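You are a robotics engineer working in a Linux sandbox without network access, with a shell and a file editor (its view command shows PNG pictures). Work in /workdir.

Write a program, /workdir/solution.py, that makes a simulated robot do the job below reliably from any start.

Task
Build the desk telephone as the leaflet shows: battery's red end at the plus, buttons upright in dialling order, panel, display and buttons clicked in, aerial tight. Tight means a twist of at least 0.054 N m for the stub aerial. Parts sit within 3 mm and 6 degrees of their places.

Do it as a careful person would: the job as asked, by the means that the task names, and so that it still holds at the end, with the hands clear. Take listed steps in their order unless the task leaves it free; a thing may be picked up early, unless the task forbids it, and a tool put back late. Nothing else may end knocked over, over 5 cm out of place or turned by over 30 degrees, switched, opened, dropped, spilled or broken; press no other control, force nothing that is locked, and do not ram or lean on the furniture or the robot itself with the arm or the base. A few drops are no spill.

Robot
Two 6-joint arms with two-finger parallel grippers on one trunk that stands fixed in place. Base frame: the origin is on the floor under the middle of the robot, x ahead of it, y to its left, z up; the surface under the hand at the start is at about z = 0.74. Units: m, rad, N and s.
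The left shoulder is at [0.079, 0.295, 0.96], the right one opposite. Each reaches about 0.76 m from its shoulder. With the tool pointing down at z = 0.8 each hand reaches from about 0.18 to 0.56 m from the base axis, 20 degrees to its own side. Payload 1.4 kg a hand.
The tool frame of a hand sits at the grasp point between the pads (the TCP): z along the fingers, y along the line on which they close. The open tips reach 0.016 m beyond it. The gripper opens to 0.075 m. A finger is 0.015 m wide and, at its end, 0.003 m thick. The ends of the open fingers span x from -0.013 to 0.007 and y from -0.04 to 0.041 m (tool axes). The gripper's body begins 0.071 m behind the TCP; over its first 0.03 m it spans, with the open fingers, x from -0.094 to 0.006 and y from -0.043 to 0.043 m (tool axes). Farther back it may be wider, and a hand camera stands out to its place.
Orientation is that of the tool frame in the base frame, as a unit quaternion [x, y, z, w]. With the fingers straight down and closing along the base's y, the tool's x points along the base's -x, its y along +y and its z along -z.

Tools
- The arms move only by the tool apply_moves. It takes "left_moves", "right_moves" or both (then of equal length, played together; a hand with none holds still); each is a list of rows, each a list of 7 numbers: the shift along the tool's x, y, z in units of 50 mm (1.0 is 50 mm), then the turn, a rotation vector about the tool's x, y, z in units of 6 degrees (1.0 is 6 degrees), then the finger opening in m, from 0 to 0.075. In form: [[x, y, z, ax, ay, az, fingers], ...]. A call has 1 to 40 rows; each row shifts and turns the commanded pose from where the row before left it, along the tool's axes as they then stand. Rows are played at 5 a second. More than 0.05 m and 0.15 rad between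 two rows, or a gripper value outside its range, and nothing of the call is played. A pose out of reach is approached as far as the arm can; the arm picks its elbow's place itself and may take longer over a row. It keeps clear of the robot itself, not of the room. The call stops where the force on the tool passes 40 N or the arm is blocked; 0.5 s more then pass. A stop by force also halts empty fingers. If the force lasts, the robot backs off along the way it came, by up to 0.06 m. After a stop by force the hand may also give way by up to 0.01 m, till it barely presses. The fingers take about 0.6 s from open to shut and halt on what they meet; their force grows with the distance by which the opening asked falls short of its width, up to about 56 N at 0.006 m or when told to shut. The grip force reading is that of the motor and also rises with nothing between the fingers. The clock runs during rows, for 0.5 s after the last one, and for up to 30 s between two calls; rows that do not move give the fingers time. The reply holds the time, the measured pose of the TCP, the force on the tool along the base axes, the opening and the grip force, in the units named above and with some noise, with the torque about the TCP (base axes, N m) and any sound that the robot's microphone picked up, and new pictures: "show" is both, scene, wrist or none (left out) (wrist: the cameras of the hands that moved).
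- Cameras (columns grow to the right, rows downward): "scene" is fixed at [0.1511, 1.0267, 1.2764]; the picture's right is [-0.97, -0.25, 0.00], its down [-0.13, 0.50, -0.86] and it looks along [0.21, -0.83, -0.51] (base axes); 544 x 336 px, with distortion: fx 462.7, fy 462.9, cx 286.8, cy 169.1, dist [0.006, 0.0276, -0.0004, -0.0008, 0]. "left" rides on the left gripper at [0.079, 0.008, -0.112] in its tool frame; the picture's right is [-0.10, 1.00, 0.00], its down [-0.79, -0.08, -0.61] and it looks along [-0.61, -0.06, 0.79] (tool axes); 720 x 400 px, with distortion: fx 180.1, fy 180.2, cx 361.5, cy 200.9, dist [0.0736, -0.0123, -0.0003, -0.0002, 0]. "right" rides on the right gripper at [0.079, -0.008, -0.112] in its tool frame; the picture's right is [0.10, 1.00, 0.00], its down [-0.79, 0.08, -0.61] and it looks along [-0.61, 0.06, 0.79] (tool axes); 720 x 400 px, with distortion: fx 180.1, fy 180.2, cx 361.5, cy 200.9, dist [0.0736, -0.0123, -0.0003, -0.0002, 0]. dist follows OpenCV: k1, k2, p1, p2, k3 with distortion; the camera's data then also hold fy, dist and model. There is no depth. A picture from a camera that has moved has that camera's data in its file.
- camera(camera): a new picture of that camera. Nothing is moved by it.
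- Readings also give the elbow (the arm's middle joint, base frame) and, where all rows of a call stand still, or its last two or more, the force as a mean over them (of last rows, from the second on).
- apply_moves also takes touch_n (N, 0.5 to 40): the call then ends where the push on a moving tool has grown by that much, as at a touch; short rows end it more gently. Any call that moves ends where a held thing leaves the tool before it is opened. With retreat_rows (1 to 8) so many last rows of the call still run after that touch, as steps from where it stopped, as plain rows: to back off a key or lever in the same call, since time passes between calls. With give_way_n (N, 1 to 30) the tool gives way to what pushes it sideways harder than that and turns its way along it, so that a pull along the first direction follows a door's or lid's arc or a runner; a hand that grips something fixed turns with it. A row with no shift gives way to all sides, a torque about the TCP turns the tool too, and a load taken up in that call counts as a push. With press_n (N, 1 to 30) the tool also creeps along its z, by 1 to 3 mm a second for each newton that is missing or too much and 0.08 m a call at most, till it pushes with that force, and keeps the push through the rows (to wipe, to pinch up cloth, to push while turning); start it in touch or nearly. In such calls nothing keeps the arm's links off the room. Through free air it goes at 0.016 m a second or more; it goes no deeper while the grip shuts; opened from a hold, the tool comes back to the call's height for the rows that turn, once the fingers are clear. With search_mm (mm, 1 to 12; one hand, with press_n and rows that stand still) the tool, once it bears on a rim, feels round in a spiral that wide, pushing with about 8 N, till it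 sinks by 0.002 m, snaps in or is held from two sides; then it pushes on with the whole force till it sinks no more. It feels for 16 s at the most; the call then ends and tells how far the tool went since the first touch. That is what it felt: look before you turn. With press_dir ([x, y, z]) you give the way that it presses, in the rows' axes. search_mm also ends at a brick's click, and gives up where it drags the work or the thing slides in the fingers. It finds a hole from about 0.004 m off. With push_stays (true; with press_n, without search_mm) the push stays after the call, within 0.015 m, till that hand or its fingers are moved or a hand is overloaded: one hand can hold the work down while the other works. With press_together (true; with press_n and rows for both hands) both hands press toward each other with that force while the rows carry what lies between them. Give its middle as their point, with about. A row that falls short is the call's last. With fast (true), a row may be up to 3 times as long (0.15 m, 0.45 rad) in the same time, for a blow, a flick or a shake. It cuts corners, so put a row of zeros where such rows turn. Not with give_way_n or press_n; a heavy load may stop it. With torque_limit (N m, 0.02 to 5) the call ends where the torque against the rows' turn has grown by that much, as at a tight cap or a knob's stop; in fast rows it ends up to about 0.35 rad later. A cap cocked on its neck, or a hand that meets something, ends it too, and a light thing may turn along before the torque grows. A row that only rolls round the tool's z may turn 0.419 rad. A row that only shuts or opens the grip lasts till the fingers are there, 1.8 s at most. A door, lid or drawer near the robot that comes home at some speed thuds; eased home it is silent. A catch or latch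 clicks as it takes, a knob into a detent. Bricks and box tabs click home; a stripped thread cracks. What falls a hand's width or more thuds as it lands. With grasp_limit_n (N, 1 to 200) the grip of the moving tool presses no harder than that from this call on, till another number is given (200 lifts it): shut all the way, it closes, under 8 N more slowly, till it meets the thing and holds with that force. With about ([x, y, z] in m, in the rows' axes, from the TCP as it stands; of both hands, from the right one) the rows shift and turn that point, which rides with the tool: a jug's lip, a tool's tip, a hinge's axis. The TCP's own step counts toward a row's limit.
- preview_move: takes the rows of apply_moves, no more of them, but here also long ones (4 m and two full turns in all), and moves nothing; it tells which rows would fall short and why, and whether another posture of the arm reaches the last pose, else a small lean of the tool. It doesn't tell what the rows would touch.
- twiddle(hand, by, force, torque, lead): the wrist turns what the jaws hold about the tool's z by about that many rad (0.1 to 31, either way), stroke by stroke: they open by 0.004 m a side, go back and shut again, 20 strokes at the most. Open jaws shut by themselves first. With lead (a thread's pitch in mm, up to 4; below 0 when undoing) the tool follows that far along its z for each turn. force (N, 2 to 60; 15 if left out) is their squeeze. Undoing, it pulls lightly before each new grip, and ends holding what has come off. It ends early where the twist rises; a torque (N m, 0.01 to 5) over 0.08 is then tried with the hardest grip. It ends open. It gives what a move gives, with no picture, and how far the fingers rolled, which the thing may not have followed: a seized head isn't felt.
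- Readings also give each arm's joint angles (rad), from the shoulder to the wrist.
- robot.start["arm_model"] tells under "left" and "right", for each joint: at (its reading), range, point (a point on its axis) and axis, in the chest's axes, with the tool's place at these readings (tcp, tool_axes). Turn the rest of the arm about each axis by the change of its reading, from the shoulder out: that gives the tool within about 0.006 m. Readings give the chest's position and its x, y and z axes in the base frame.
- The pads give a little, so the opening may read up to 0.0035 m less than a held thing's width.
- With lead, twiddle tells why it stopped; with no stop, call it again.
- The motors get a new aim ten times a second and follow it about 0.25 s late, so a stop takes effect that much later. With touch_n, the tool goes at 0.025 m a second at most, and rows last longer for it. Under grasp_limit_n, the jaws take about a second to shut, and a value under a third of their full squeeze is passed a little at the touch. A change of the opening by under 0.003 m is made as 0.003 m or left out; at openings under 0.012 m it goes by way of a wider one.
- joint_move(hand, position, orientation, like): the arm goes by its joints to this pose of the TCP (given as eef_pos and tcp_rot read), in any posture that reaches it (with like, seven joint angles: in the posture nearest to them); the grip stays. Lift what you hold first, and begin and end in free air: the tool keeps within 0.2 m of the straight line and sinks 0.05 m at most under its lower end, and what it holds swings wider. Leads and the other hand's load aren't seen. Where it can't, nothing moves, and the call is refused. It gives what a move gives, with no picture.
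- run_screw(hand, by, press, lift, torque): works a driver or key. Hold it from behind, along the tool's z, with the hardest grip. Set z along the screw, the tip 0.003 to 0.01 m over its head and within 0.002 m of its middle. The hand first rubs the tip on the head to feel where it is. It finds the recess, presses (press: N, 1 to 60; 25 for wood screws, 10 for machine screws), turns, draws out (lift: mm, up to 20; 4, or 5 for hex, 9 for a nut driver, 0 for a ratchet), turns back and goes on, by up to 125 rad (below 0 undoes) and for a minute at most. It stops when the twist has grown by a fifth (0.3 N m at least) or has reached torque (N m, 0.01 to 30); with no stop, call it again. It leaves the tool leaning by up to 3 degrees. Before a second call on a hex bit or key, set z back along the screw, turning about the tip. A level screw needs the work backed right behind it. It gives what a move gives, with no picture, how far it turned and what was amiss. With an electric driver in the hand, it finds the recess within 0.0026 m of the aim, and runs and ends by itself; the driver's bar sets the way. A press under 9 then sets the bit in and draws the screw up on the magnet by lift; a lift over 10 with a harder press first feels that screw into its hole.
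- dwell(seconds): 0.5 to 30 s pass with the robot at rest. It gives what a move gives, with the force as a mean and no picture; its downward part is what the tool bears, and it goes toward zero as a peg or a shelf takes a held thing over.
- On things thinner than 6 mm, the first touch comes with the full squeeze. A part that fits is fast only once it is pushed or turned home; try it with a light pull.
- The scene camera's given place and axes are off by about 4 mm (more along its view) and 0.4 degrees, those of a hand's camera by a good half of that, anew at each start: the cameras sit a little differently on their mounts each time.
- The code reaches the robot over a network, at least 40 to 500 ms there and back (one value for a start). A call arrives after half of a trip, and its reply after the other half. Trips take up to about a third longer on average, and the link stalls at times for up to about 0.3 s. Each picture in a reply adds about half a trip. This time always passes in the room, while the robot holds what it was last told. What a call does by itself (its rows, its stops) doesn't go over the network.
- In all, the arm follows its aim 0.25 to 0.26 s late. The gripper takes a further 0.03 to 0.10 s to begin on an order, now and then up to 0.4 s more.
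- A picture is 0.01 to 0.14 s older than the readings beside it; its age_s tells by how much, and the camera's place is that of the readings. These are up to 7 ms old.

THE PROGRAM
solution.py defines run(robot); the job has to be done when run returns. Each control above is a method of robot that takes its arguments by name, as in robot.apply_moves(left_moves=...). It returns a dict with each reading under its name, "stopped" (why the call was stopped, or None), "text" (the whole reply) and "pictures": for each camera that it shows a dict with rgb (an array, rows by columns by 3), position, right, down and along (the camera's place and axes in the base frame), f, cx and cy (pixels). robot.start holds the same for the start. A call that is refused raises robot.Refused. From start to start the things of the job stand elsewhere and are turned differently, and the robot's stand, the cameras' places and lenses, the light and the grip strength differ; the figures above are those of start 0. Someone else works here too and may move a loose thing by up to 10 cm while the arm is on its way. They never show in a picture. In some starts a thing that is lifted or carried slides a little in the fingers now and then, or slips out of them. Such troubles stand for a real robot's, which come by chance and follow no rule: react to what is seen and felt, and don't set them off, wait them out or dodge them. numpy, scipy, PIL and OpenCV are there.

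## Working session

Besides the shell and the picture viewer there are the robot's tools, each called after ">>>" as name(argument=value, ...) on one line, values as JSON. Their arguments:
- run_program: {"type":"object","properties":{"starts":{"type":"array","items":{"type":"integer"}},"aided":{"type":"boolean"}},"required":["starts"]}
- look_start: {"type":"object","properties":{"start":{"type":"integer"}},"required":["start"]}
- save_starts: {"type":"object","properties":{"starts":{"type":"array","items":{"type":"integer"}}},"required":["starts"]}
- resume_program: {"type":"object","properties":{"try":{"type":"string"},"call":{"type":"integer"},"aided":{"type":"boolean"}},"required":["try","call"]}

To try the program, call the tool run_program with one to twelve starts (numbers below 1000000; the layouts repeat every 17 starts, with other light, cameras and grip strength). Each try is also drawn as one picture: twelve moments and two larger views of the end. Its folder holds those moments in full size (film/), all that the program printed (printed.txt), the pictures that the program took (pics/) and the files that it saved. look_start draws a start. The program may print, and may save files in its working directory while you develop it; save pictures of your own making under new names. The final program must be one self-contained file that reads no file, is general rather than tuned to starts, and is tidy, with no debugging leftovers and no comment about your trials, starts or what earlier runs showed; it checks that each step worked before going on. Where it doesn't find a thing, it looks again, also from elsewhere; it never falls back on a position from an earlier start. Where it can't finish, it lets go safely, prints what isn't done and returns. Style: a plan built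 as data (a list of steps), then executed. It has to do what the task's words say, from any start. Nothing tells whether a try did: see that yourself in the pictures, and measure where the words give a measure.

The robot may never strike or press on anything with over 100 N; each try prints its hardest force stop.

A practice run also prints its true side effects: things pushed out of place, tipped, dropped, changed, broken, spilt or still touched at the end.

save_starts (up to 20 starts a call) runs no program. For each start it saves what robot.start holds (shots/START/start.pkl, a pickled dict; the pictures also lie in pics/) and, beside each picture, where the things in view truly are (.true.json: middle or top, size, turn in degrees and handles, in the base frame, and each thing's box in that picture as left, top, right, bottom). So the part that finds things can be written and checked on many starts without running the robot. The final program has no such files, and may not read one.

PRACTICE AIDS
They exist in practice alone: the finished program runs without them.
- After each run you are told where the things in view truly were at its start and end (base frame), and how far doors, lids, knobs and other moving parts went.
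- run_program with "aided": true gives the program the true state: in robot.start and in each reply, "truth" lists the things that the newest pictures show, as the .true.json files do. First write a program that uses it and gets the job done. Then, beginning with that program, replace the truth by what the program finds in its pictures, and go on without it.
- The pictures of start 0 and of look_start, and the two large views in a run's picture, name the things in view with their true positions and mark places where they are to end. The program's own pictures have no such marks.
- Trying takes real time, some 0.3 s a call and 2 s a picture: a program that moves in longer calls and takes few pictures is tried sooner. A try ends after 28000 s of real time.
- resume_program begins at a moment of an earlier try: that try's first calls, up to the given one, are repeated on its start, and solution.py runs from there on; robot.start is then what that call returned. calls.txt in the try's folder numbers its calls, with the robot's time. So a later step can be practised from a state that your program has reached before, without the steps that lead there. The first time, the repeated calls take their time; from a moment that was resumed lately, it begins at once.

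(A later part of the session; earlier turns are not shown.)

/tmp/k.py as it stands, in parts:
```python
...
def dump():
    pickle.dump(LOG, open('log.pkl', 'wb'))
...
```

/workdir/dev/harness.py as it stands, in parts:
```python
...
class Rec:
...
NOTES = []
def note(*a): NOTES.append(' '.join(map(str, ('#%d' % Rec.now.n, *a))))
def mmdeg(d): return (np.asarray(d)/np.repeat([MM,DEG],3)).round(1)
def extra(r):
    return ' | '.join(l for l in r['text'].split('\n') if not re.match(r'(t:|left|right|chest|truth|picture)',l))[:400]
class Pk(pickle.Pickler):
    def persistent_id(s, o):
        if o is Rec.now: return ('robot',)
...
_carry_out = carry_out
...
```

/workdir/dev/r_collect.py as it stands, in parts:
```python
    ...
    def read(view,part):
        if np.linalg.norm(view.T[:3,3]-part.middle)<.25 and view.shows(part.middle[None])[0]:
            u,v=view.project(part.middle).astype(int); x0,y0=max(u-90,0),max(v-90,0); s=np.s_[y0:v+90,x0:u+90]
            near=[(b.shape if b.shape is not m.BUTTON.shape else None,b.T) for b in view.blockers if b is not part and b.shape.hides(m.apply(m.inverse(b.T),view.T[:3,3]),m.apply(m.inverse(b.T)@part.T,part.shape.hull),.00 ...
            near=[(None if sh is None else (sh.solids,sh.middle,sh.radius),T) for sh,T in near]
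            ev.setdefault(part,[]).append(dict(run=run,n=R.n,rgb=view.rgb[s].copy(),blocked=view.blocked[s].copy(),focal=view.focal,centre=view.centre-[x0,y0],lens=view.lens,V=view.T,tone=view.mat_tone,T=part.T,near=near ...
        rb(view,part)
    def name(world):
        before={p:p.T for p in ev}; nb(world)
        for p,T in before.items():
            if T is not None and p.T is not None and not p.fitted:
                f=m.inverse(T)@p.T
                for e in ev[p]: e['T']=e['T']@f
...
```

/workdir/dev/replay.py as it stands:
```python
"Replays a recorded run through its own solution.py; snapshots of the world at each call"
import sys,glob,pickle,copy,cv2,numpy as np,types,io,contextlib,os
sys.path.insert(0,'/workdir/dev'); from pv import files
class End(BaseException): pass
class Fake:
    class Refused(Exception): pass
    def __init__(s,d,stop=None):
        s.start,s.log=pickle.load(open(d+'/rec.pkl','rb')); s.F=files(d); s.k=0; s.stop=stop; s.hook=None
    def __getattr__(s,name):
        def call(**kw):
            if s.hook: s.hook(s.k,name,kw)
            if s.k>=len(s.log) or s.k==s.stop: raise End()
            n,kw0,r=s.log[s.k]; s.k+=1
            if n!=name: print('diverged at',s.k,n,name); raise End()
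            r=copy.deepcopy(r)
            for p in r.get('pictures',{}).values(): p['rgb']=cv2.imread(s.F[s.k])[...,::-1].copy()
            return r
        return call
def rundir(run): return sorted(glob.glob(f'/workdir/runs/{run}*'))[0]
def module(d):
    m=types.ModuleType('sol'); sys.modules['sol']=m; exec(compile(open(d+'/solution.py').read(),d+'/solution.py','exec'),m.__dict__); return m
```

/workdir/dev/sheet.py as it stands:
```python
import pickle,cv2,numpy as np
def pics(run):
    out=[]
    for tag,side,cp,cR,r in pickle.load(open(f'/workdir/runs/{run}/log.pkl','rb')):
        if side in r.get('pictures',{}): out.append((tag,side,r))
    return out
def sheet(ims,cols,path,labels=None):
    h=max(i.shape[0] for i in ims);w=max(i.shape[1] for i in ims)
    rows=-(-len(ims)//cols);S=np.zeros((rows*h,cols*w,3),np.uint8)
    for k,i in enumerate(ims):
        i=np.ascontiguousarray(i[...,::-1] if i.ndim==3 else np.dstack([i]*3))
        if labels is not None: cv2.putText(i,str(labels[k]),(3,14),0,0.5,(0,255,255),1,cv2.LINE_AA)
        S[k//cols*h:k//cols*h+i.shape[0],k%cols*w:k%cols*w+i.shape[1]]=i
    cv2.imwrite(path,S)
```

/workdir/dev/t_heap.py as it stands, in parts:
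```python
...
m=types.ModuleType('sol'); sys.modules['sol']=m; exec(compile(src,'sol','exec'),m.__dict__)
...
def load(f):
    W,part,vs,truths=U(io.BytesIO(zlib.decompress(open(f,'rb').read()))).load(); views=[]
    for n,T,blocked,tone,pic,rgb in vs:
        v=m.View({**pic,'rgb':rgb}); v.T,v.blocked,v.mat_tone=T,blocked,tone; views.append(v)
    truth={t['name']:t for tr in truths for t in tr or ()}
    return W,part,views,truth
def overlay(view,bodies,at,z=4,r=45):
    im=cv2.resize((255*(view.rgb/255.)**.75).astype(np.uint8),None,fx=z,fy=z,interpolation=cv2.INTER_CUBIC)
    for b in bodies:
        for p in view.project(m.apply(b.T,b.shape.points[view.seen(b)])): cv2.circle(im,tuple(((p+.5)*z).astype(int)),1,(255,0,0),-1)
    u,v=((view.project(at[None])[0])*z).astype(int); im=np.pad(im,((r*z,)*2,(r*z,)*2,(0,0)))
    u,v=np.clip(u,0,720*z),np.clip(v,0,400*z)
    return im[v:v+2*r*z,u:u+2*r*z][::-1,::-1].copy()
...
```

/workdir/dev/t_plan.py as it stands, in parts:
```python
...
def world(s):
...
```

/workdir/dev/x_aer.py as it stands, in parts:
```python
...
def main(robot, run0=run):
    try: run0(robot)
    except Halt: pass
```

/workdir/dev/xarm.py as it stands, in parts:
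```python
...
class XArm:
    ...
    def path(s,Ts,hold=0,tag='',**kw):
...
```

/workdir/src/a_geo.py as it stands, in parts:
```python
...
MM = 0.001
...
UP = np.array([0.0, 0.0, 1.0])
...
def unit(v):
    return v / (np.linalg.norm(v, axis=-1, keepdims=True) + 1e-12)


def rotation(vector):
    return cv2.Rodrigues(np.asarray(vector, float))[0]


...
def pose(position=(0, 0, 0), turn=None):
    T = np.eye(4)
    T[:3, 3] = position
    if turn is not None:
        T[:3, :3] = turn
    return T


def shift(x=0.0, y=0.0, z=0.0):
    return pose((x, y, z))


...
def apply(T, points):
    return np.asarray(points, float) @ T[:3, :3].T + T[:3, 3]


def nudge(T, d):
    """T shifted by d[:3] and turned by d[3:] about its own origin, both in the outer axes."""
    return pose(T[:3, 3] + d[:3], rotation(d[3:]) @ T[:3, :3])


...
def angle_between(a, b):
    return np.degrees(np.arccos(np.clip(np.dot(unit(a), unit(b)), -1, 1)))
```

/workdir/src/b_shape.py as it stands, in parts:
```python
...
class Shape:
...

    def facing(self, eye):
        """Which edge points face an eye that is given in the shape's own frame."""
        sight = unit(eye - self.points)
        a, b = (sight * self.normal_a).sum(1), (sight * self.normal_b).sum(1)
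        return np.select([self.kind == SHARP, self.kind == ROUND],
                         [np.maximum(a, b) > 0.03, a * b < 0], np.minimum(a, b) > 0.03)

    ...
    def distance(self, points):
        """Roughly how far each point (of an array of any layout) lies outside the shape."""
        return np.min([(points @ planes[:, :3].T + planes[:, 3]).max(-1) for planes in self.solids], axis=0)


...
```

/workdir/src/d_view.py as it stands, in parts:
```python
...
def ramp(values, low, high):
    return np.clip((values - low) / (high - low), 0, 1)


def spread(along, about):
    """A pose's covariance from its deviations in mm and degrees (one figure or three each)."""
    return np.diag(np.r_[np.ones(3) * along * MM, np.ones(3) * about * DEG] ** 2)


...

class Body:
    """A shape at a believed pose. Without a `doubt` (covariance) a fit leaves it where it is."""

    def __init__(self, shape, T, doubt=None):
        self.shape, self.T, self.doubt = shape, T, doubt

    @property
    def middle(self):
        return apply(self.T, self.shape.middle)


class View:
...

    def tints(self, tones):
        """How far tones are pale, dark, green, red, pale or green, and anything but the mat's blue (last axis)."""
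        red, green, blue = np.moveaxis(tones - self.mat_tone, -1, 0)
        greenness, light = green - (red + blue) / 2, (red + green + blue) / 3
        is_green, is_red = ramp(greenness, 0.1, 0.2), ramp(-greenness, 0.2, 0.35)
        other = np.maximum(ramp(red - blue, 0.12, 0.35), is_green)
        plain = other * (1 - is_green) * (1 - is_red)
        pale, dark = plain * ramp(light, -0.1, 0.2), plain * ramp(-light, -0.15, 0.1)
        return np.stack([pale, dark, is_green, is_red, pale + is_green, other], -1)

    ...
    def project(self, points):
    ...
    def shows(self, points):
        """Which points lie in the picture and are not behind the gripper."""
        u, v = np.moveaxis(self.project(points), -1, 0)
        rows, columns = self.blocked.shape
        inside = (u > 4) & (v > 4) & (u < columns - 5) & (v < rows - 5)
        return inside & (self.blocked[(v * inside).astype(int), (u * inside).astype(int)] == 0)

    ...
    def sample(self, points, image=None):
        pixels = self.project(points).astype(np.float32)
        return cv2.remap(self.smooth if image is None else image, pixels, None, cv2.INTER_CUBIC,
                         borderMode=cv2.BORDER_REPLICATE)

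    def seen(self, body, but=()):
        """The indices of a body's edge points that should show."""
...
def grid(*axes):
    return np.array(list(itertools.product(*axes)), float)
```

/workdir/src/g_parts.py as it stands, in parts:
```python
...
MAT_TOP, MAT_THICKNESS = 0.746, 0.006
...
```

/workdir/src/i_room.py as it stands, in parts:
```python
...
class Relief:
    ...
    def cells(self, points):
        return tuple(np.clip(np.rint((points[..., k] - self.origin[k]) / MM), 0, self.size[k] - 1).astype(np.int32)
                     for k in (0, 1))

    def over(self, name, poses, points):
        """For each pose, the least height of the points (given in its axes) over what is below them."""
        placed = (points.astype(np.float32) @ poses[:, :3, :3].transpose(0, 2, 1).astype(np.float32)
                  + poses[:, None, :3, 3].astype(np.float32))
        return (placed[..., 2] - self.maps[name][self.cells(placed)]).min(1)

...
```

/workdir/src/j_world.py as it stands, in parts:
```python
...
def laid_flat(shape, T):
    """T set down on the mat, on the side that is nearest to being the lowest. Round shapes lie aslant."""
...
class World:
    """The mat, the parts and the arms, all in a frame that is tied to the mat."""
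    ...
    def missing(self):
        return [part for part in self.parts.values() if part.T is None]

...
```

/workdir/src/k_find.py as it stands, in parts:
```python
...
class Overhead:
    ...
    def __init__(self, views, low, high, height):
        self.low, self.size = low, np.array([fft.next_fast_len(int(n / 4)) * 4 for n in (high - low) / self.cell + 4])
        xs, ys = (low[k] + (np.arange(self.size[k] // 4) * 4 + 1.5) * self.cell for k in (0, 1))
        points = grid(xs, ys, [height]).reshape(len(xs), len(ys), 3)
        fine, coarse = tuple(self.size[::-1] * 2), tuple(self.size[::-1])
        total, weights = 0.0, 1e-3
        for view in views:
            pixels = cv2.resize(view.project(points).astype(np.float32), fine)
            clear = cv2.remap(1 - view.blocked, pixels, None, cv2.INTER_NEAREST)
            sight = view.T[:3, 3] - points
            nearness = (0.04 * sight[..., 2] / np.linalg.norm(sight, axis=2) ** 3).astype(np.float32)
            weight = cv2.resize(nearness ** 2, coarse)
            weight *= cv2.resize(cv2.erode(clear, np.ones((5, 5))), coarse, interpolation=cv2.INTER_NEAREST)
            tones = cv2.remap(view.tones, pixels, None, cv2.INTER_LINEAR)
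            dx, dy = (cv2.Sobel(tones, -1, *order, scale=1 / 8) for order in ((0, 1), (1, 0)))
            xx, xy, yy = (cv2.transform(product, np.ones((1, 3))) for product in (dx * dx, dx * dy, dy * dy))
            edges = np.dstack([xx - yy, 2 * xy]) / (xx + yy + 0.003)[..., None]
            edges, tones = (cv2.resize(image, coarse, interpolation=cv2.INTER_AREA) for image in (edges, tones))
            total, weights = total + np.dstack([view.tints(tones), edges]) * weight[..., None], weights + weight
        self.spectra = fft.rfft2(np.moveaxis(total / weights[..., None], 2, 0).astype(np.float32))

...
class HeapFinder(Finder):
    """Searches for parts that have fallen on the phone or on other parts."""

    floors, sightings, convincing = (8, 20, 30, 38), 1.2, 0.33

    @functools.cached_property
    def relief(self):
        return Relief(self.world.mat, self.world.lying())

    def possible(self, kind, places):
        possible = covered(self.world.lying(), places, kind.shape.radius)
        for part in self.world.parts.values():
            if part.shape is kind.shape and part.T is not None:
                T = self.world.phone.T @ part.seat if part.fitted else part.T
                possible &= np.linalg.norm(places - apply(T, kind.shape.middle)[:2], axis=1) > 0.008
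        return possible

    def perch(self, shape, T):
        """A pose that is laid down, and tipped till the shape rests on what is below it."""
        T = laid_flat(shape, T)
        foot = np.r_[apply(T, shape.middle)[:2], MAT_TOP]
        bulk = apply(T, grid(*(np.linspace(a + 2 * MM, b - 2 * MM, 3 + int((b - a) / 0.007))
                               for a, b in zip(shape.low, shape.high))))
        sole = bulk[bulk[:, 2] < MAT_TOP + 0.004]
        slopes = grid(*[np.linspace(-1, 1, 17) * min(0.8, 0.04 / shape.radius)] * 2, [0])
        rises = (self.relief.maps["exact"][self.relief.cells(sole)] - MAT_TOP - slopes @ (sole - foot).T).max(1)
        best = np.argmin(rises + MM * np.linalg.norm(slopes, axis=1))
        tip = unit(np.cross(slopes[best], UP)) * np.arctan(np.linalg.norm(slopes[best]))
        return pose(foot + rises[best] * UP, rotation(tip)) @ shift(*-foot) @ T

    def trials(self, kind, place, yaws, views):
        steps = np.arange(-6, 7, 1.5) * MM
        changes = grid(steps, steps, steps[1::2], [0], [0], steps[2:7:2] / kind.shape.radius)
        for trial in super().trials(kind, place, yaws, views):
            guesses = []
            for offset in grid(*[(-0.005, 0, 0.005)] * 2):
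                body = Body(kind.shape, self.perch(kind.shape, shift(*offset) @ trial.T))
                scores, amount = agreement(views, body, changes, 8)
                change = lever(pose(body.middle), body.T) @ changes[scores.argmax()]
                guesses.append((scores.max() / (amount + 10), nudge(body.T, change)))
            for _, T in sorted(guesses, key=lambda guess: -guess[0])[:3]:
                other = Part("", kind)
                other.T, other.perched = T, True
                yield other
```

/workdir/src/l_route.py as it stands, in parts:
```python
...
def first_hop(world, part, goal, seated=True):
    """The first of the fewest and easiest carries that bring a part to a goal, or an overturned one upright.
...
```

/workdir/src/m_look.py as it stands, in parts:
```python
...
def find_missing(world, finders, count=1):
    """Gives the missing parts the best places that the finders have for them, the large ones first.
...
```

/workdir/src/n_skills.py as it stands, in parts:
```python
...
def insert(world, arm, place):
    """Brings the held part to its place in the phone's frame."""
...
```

```bash
cd /workdir; export OMP_NUM_THREADS=1 OPENBLAS_NUM_THREADS=1; cat > dev/c_drops.py <<'EOF'
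"c_drops.py RUN…: saves world and pictures at the first search after every drop"
import sys,zlib; sys.path.insert(0,'/workdir/dev')
from replay import *
os.makedirs('/tmp/drops',exist_ok=True)
for run in sys.argv[1:]:
    d=rundir(run); m=module(d); F=Fake(d); R=m.Rec(F); seen=set(); S=m.search; count={}
    m.note=lambda *a:None
    def search(world,views,middle=None,span=1.0):
        for part in world.missing():
            if part.fallen and middle is not None and part.last_seen is middle and count.setdefault(part.name,0)<2:
                count[part.name]+=1
                truths=[r[2].get('truth') for r in F.log[max(0,F.k-7):F.k]]
                f=io.BytesIO(); m.Pk(f).dump((world,part,[(0,v.T,v.blocked,v.mat_tone,{k:x for k,x in v.source[1].items() if k!='rgb'},v.rgb) for v in views],truths))
                open('/tmp/drops/%s_%04d_%s.pkl'%(os.path.basename(d),F.k,part.name.split()[0]),'wb').write(zlib.compress(f.getvalue(),1))
        return S(world,views,middle,span)
    m.search=search
    n=[0]; look=m.World.look
    T=m.carry_out
    def carry_out(world,step):
        count.clear(); return m._carry_out(world,step)
    m.carry_out=carry_out
    def hook(k,name,kw):
        if max(count.values(),default=0)>=2 and k>hook.last+250: raise End()
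        if max(count.values(),default=0)<2: hook.last=k
    hook.last=0; F.hook=hook
    try:
        with contextlib.redirect_stdout(io.StringIO()): m.main(R)
    except End: pass
    print(run,F.k,len(F.log))
EOF
(python dev/c_drops.py 053_start27 053_start22 053_start24 046_start17 046_start18 046_start20 > /tmp/c1.log 2>&1 &) ; timeout 570 python dev/c_drops.py 053_start19 053_start26 053_start30 046_start21 046_start23 046_start29; cat /tmp/c1.log; ls /tmp/drops
```

```text
046_start21_0050_base.pkl
046_start21_0070_speaker.pkl
046_start21_0157_panel.pkl
053_start19_0066_speaker.pkl
053_start19_0115_battery.pkl
053_start19_0183_panel.pkl
053_start19_0287_display.pkl
053_start26_0064_speaker.pkl
053_start26_0098_speaker.pkl
053_start27_0067_speaker.pkl
053_start27_0102_speaker.pkl
053_start27_0144_battery.pkl
053_start27_0204_board.pkl
053_start27_0292_display.pkl
053_start27_0362_button.pkl
053_start27_0397_button.pkl
053_start27_0493_handset.pkl
053_start27_0561_handset.pkl
053_start30_0123_speaker.pkl
053_start30_0192_battery.pkl
053_start30_0296_display.pkl
053_start30_0347_handset.pkl
053_start30_0371_handset.pkl
```

```bash
cd /workdir; ps aux | grep c_drops | head; cat /tmp/c1.log; free -m; ls /tmp/drops
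```

```text
agent    17545  0.0  0.0   4320  2680 ?        S    07:50   0:00 grep c_drops
               total        used        free      shared  buff/cache   available
Mem:            3984         955        2590          13         710        3029
Swap:              0           0           0
046_start21_0050_base.pkl
046_start21_0070_speaker.pkl
046_start21_0157_panel.pkl
053_start19_0066_speaker.pkl
053_start19_0115_battery.pkl
053_start19_0183_panel.pkl
053_start19_0287_display.pkl
053_start26_0064_speaker.pkl
053_start26_0098_speaker.pkl
053_start27_0067_speaker.pkl
053_start27_0102_speaker.pkl
053_start27_0144_battery.pkl
053_start27_0204_board.pkl
053_start27_0292_display.pkl
053_start27_0362_button.pkl
053_start27_0397_button.pkl
053_start27_0493_handset.pkl
053_start27_0561_handset.pkl
053_start30_0123_speaker.pkl
053_start30_0192_battery.pkl
053_start30_0296_display.pkl
053_start30_0347_handset.pkl
053_start30_0371_handset.pkl
```

```bash
cd /workdir; export OMP_NUM_THREADS=1 OPENBLAS_NUM_THREADS=1; pkill -f c_drops; python - <<'EOF'
s=open('dev/c_drops.py').read()
s=s[:s.index('    def hook(')]+'''    def note(*a):
        if a[0]=='TROUBLE':
            count['t']=count.get('t',0)+1
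            if count['t']>=4 or "can't find" in str(a[2]) and count['t']>=2 and 'button' not in str(a[2]): raise End()
    m.note=note
'''+s[s.index('    try:\n        with'):]
open('dev/c_drops.py','w').write(s)
EOF
(nohup python dev/c_drops.py 053_start22 053_start24 046_start17 046_start18 046_start20 046_start23 046_start29 043_start19 043_start22 043_start25 043_start28 043_start31 043_start33 > /tmp/c1.log 2>&1 &)
cat > dev/t_drop.py <<'EOF'
"t_drop.py pattern…: the finders on collected drops"
import sys; sys.path.insert(0,'/workdir/dev')
from t_heap import *
NAMES={'handset':'handset','speaker':'loudspeaker','battery':'cell pack','board':'circuit','panel':'keypad','display':'display','base':'telephone base','aerial':'aerial','button':'button'}
def case(f):
    W,part,views,truth=load(f)
    base=[t for n,t in truth.items() if 'telephone base' in n]
    off=(W.phone.middle-np.array(base[0]['centre']))*[1,1,0] if base and W.phone.T is not None else np.zeros(3)
    ts=[t for n,t in truth.items() if NAMES[part.name.split()[0]] in n]
    return W,part,views,ts,off
if __name__=='__main__':
    ims=[]; quiet='-q' in sys.argv
    if quiet: m.note=lambda *a:None
    for f in sorted({f for p in sys.argv[1:] for f in glob.glob('/tmp/drops/*%s*'%p)}):
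        W,part,views,ts,off=case(f); t0=time.time(); line=os.path.basename(f)[:-4]
        m.find_missing(W,[F(W,views,part.last_seen,0.13) for F in (m.Finder,m.HeapFinder)[:1+(W.phone.T is not None)]])
        t=min(ts,key=lambda t:np.linalg.norm(t['centre']+off-(part.last_seen if part.T is None else part.middle))) if ts else None
        if t: line+=' true z %.0f tilt %s'%(t['centre'][2]*1000,t.get('tilt'))
        if part.T is None: line+='  NONE'
        else:
            line+='  found tilt %.0f perched %d'%(m.angle_between(part.T[:3,2],m.UP),part.perched)
            if t: line+=' off %s'%((part.middle-off-t['centre'])*1000).round(0)
            try: h=m.first_hop(W,part,W.phone.T@part.seat) if part.seat is not None else None; line+=' hop %.2f'%(h.cost if h else 0)
            except m.Trouble as e: line+=' STUCK'
        print(line,'%.0f s'%(time.time()-t0),flush=True)
        big=part.shape.radius>0.03
        at=np.array(t['centre'])+off if t else np.r_[part.last_seen[:2],0.77]
        ims+=[overlay(v,[part]*(part.T is not None),at,2 if big else 3,105 if big else 70) for v in views[:3]]
    sheet(ims[:12],3,'/tmp/a.png')
EOF
python dev/t_drop.py 27_0493 19_0287 26_0098 27_0561
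```

```text
    Finder 0.43/0.53 0.20/0.00 0.13/0.02 0.08/0.12
    Finder 0.62/0.67 0.54/0.23 0.54/0.21 0.51/0.32
    HeapFinder 0.33/0.35 0.32/0.26 0.24/0.00 0.22/0.15
    HeapFinder 0.72/0.51 0.54/0.73 0.54/0.00 0.52/0.42
      found display [ 0.45 -0.15  0.76] False [-0. -0.  1.]
053_start19_0287_display true z 762 tilt 36  found tilt 0 perched 0 off [-1.  3. -6.] STUCK 11 s
    Finder 0.36/0.13 0.06/0.13
    Finder 0.64/0.31 0.29/0.21 0.17/0.23 0.17/0.31
    HeapFinder 0.60/0.25 0.44/0.23 0.41/0.20 0.40/0.23
    HeapFinder 0.51/0.41 0.50/0.37 0.45/0.26 0.45/0.28
053_start26_0098_speaker true z 755 tilt 168  NONE 5 s
    Finder 0.06/0.26
    Finder 0.10/0.20 0.06/0.04 0.06/0.06 0.06/0.05
    HeapFinder 0.46/0.19 0.37/0.28 0.33/0.19 0.33/0.25
    HeapFinder 0.50/0.04 0.47/0.27 0.40/0.45 0.36/0.30
053_start27_0493_handset true z 785 tilt 17  NONE 11 s
    Finder 
    Finder 0.11/0.20 0.07/0.10 0.07/0.07 0.07/0.08
    HeapFinder 0.42/0.24 0.39/0.31 0.33/0.26 0.33/0.20
    HeapFinder 0.51/0.04 0.44/0.42 0.40/0.39 0.37/0.27
053_start27_0561_handset true z 785 tilt 17  NONE 12 s
```

View /tmp/a.png

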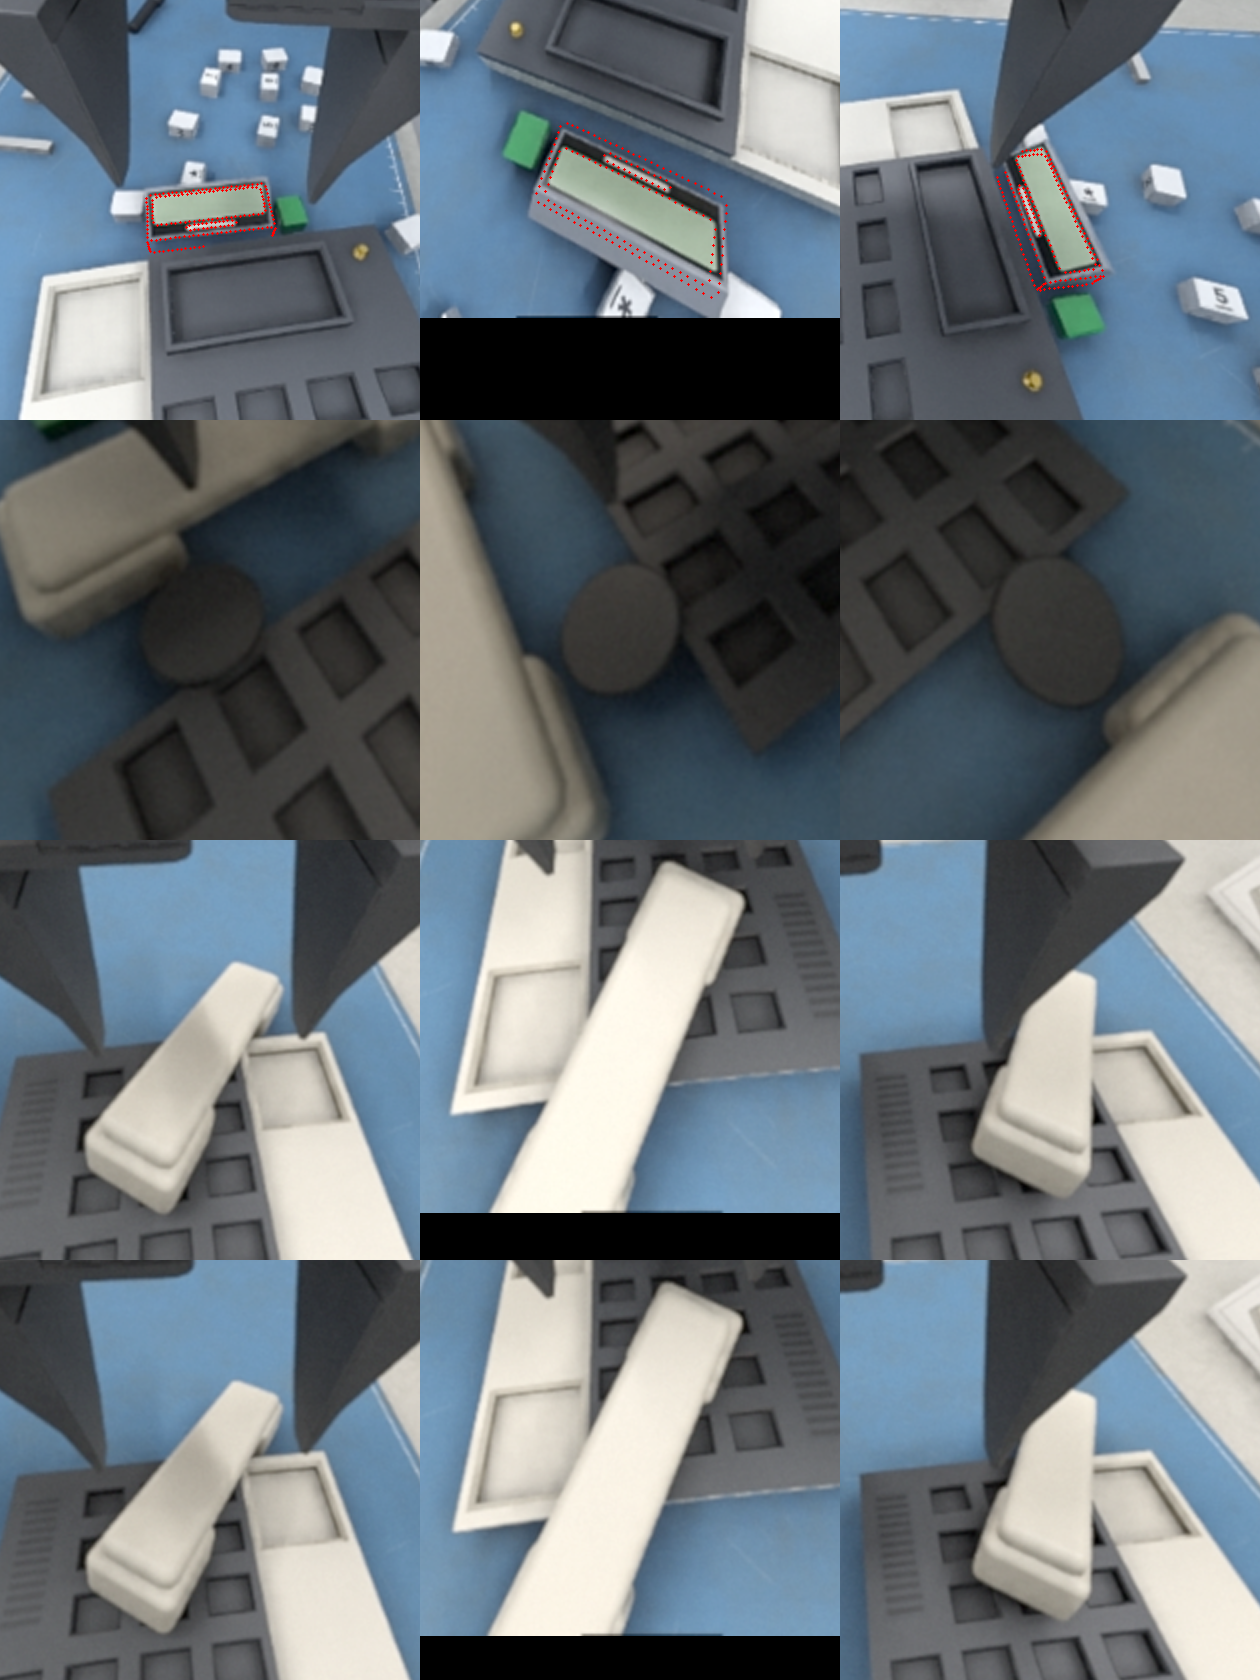

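```bash
cd /workdir; export OMP_NUM_THREADS=1 OPENBLAS_NUM_THREADS=1; cp -r src old/pre_tumble; ls /tmp/drops | wc -l; cat /tmp/c1.log; python dev/t_drop.py -q 053_ 046_start21 2>&1 | tee /tmp/base0.txt; cat src/a_geo.py | sed -n 1,96p
```

```text
25
046_start21_0050_base true z 758 tilt 0  found tilt 0 perched 0 off [11.  4.  0.] hop 0.00 6 s
046_start21_0070_speaker true z 760 tilt 7  found tilt 7 perched 1 off [-1. -1.  0.] hop 0.01 6 s
046_start21_0157_panel true z 758 tilt 0  found tilt 0 perched 0 off [-1. -0. -1.] hop 0.79 15 s
053_start19_0066_speaker true z 753 tilt 0  found tilt 0 perched 0 off [-0. -1.  0.] hop 0.00 7 s
053_start19_0115_battery true z 752 tilt 0  found tilt 1 perched 0 off [-0.  0.  0.] hop 0.00 9 s
053_start19_0183_panel true z 780 tilt 1  found tilt 1 perched 1 off [ 0.  1. -1.] hop 0.00 14 s
053_start19_0287_display true z 762 tilt 36  found tilt 0 perched 0 off [-1.  3. -6.] STUCK 12 s
053_start22_0066_speaker true z 769 tilt 0  found tilt 0 perched 1 off [ 1.  0. -1.] hop 0.00 6 s
053_start22_0110_battery true z 774 tilt 90  NONE 4 s
053_start26_0064_speaker true z 755 tilt 168  NONE 6 s
053_start26_0098_speaker true z 755 tilt 168  NONE 6 s
053_start27_0067_speaker true z 758 tilt 180  found tilt 174 perched 1 off [-1.  0. -1.] hop 4.35 5 s
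053_start27_0102_speaker true z 753 tilt 0  found tilt 0 perched 0 off [ 0.  0. -1.] hop 0.00 5 s
053_start27_0144_battery true z 759 tilt 9  found tilt 7 perched 1 off [1. 0. 0.] hop 0.01 3 s
053_start27_0204_board true z 771 tilt 24  found tilt 24 perched 1 off [-0.  1. -0.] hop 0.11 2 s
053_start27_0292_display true z 769 tilt 0  found tilt 1 perched 1 off [1. 0. 1.] hop 0.07 8 s
053_start27_0362_button true z 753 tilt 90  found tilt 4 perched 0 off [-6. 92.  3.] hop 0.01 6 s
053_start27_0397_button true z 753 tilt 90  found tilt 90 perched 0 off [-1. -0. -0.] hop 3.60 8 s
053_start27_0493_handset true z 785 tilt 17  NONE 11 s
053_start27_0561_handset true z 785 tilt 17  NONE 12 s
053_start30_0123_speaker true z 763 tilt 46  found tilt 37 perched 1 off [-0. -0. -1.] hop 0.92 6 s
053_start30_0192_battery true z 759 tilt 8  found tilt 5 perched 1 off [-0. -0.  0.] hop 0.02 4 s
053_start30_0296_display true z 755 tilt 0  found tilt 0 perched 0 off [0. 0. 0.] hop 0.04 7 s
053_start30_0347_handset true z 792 tilt 90  found tilt 89 perched 1 off [ 0. -0.  0.] hop 2.13 12 s
053_start30_0371_handset true z 764 tilt 0  found tilt 0 perched 0 off [-0.  1. -0.] hop 0.02 6 s
"""Builds the desk telephone from its parts on the mat.

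The hands' cameras find each part by fitting its edges to their pictures. The same pictures tell where the arms truly
are and how a held part sits in the fingers. `PLAN`, at the end, lists the steps; each one checks its own result and is
tried anew after trouble.
"""
import collections
import copy
import functools
import itertools
import re

import cv2
import numpy as np
from scipy import fft
from scipy.linalg import block_diag
from scipy.ndimage import minimum
from scipy.optimize import linear_sum_assignment
from scipy.spatial import ConvexHull
from scipy.spatial.transform import Rotation

MM = 0.001
DEG = np.pi / 180
UP = np.array([0.0, 0.0, 1.0])


# ---------------------------------------------------------------- poses (4 x 4 matrices)

def unit(v):
    return v / (np.linalg.norm(v, axis=-1, keepdims=True) + 1e-12)


def rotation(vector):
    return cv2.Rodrigues(np.asarray(vector, float))[0]


def rotvec(matrix):
    return Rotation.from_matrix(matrix[:3, :3]).as_rotvec()


def pose(position=(0, 0, 0), turn=None):
    T = np.eye(4)
    T[:3, 3] = position
    if turn is not None:
        T[:3, :3] = turn
    return T


def shift(x=0.0, y=0.0, z=0.0):
    return pose((x, y, z))


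def spin(axis, degrees):
    return pose(turn=rotation(np.eye(3)["xyz".index(axis)] * degrees * DEG))


def flat_pose(x, y, z, yaw):
    return shift(x, y, z) @ spin("z", yaw)


def inverse(T):
    return pose(-T[:3, :3].T @ T[:3, 3], T[:3, :3].T)


def apply(T, points):
    return np.asarray(points, float) @ T[:3, :3].T + T[:3, 3]


def nudge(T, d):
    """T shifted by d[:3] and turned by d[3:] about its own origin, both in the outer axes."""
    return pose(T[:3, 3] + d[:3], rotation(d[3:]) @ T[:3, :3])


def gap(A, B):
    """The nudge that takes B to A."""
    return np.r_[A[:3, 3] - B[:3, 3], rotvec(A[:3, :3] @ B[:3, :3].T)]


def apart(A, B, mm, degrees):
    """Whether two poses differ by more than so much."""
    change = gap(A, B)
    return np.linalg.norm(change[:3]) > mm * MM or np.linalg.norm(change[3:]) > degrees * DEG


def yaw_of(T):
    return np.degrees(np.arctan2(T[1, 0], T[0, 0]))


def wrap(degrees, period=360.0):
    return (degrees + period / 2) % period - period / 2


def angle_between(a, b):
    return np.degrees(np.arccos(np.clip(np.dot(unit(a), unit(b)), -1, 1)))
```

```bash
cd /workdir; export OMP_NUM_THREADS=1 OPENBLAS_NUM_THREADS=1; python - <<'EOF'
p='src/d_view.py'; s=open(p).read()
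s=s.replace('''class Body:
    """A shape at''','''def grain(tones):
    """A picture's edges as vectors of up to unit length, at twice the angle from down its columns to their normal."""
    dx, dy = (cv2.Sobel(tones, -1, *order, scale=1 / 8) for order in ((0, 1), (1, 0)))
    xx, xy, yy = (cv2.transform(product, np.ones((1, 3))) for product in (dx * dx, dx * dy, dy * dy))
    return np.dstack([xx - yy, 2 * xy]) / (xx + yy + 0.003)[..., None]


class Body:
    """A shape at''')
s=s.replace('''    def tints(self, tones):''','''    @functools.cached_property
    def grains(self):
        return [cv2.GaussianBlur(grain(self.tones), (0, 0), blur) for blur in (3, 1.5, 0.5)]

    def tints(self, tones):''')
open(p,'w').write(s)
p='src/k_find.py'; s=open(p).read()
s=s.replace('''            dx, dy = (cv2.Sobel(tones, -1, *order, scale=1 / 8) for order in ((0, 1), (1, 0)))
            xx, xy, yy = (cv2.transform(product, np.ones((1, 3))) for product in (dx * dx, dx * dy, dy * dy))
            edges = np.dstack([xx - yy, 2 * xy]) / (xx + yy + 0.003)[..., None]
            edges, tones = (cv2.resize(image, coarse, interpolation=cv2.INTER_AREA) for image in (edges, tones))
''','''            edges, tones = (cv2.resize(image, coarse, interpolation=cv2.INTER_AREA) for image in (grain(tones), tones))
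''')
old=s[s.index('    def perch(self'):]
new='''    def perch(self, shape, T):
        """A pose that is laid down, and tipped till the shape rests on what is below it."""
        T = laid_flat(shape, T)
        foot, bulk = np.r_[apply(T, shape.middle)[:2], MAT_TOP], apply(T, shape.bulk)
        slopes = grid(*[np.linspace(-1, 1, 17) * min(0.8, 0.04 / shape.radius)] * 2, [0])
        rises = (self.relief.maps["exact"][self.relief.cells(bulk)] + 2 * MM - bulk[:, 2] - slopes @ (bulk - foot).T).max(1)
        best = np.argmin(rises + MM * np.linalg.norm(slopes, axis=1))
        tip = unit(np.cross(slopes[best], UP)) * np.arctan(np.linalg.norm(slopes[best]))
        return pose(foot + rises[best] * UP, rotation(tip)) @ shift(*-foot) @ T

    def likeness(self, kind, T, poses, views, level):
        """How much a part looks as the pictures show and rests on what is below it, for many poses near T."""
        shape, edges, amount = kind.shape, 0.0, 10.0

        def placed(points):
            return points @ poses[:, :3, :3].transpose(0, 2, 1) + poses[:, None, :3, 3]

        tints, shown = 0.0, 1e-6
        for view in views:
            index = view.seen(Body(shape, T))
            index = index[::1 + len(index) // 80]
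            if len(index):
                pixels = view.project(placed(shape.points[index]))
                u, v = np.moveaxis(unit(view.project(placed(shape.points[index] + MM * shape.tangents[index])) - pixels), -1, 0)
                found = cv2.remap(view.grains[level], pixels.astype(np.float32), None, cv2.INTER_LINEAR)
                edges = edges + (found[..., 0] * (u * u - v * v) - found[..., 1] * 2 * u * v) @ shape.weight[index]
                amount += shape.weight[index].sum()
                for points, tint in kind.paint:
                    points = points[view.shows(apply(T, points))]
                    if len(points):
                        tints = tints + view.tints(view.sample(placed(points), view.tones))[..., tint].sum(1)
                        shown += len(points)
        height = self.relief.over("exact", poses, shape.bulk)
        return edges / amount + PW * tints / shown - HW * ramp(abs(height - 2 * MM), 0.002, 0.012)

    def tumble(self, kind, T, views):
        """The pose round T, however it is tipped, with the greatest likeness that a narrowing search comes upon."""
        random, middle = np.random.default_rng(0), kind.shape.middle * 1
        T, scatter = T @ shift(*middle), spread(SA, min(SR, 0.9 / kind.shape.radius))
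        for level in LEVELS:
            changes = random.standard_normal((NS, 6)) @ np.linalg.cholesky(scatter).T
            poses = np.tile(T, (len(changes), 1, 1))
            poses[:, :3, 3] += changes[:, :3]
            poses[:, :3, :3] = Rotation.from_rotvec(changes[:, 3:]).as_matrix() @ T[:3, :3]
            scores = self.likeness(kind, T @ shift(*-middle), poses @ shift(*-middle), views, level)
            best = changes[np.argsort(-scores)[:NB]]
            T, scatter = nudge(T, best.mean(0)), 0.3 * scatter + 0.7 * best.T @ best / len(best)
        return T @ shift(*-middle)

    def trials(self, kind, place, yaws, views):
        for trial in super().trials(kind, place, yaws, views):
            trial.T, trial.perched, trial.raised = self.tumble(kind, self.perch(kind.shape, trial.T), views), True, 0.0
            yield trial


import os
PW, HW, SA, SR, NS, NB, LEVELS = eval(os.environ.get("TP", "0.3, 0.15, 7, 20, 300, 20, (0, 0, 0, 0, 1, 1, 1, 1, 2, 2)"))
'''
s=s.replace(old,new)
open(p,'w').write(s)
p='src/b_shape.py'; s=open(p).read()
s=s.replace('''    def facing(self, eye):''','''    @functools.cached_property
    def bulk(self):
        """Points all through the shape, 2 mm and more inside its bounds."""
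        points = grid(*(np.linspace(a + 2 * MM, b - 2 * MM, 3 + int((b - a) / 0.009)) for a, b in zip(self.low, self.high)))
        return points[self.distance(points) < 0.5 * MM]

    def facing(self, eye):''')
open(p,'w').write(s)
EOF
python dev/t_drop.py 27_0493 19_0287 26_0098 22_0110
```

```text
    Finder 0.43/0.53 0.20/0.00 0.13/0.02 0.08/0.12
    Finder 0.62/0.67 0.54/0.23 0.54/0.21 0.51/0.32
    HeapFinder 0.33/0.41 0.32/0.25 0.24/0.00 0.22/0.38
    HeapFinder 0.72/0.58 0.54/0.72 0.54/0.00 0.52/0.48
      found display [ 0.45 -0.15  0.76] False [-0. -0.  1.]
053_start19_0287_display true z 762 tilt 36  found tilt 0 perched 0 off [-1.  3. -6.] STUCK 10 s
    Finder 0.06/0.10
    Finder 0.11/0.11
    HeapFinder 0.07/0.32 0.06/0.17
    HeapFinder 0.06/0.24
053_start22_0110_battery true z 774 tilt 90  NONE 3 s
    Finder 0.36/0.13 0.06/0.13
    Finder 0.64/0.31 0.29/0.21 0.17/0.23 0.17/0.31
    HeapFinder 0.60/0.25 0.44/0.21 0.41/0.21 0.40/0.20
    HeapFinder 0.51/0.38 0.50/0.28 0.45/0.21 0.45/0.30
053_start26_0098_speaker true z 755 tilt 168  NONE 5 s
    Finder 0.06/0.26
    Finder 0.10/0.20 0.06/0.04 0.06/0.06 0.06/0.05
    HeapFinder 0.46/0.28 0.37/0.55 0.33/0.16 0.33/0.64
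    HeapFinder 0.50/0.37 0.47/0.23 0.40/0.44 0.36/0.36
      found handset [0.49 0.24 0.79] True [-0.01  0.3   0.95]
053_start27_0493_handset true z 785 tilt 17  found tilt 17 perched 1 off [ 0. -0. -0.] hop 0.36 9 s
```

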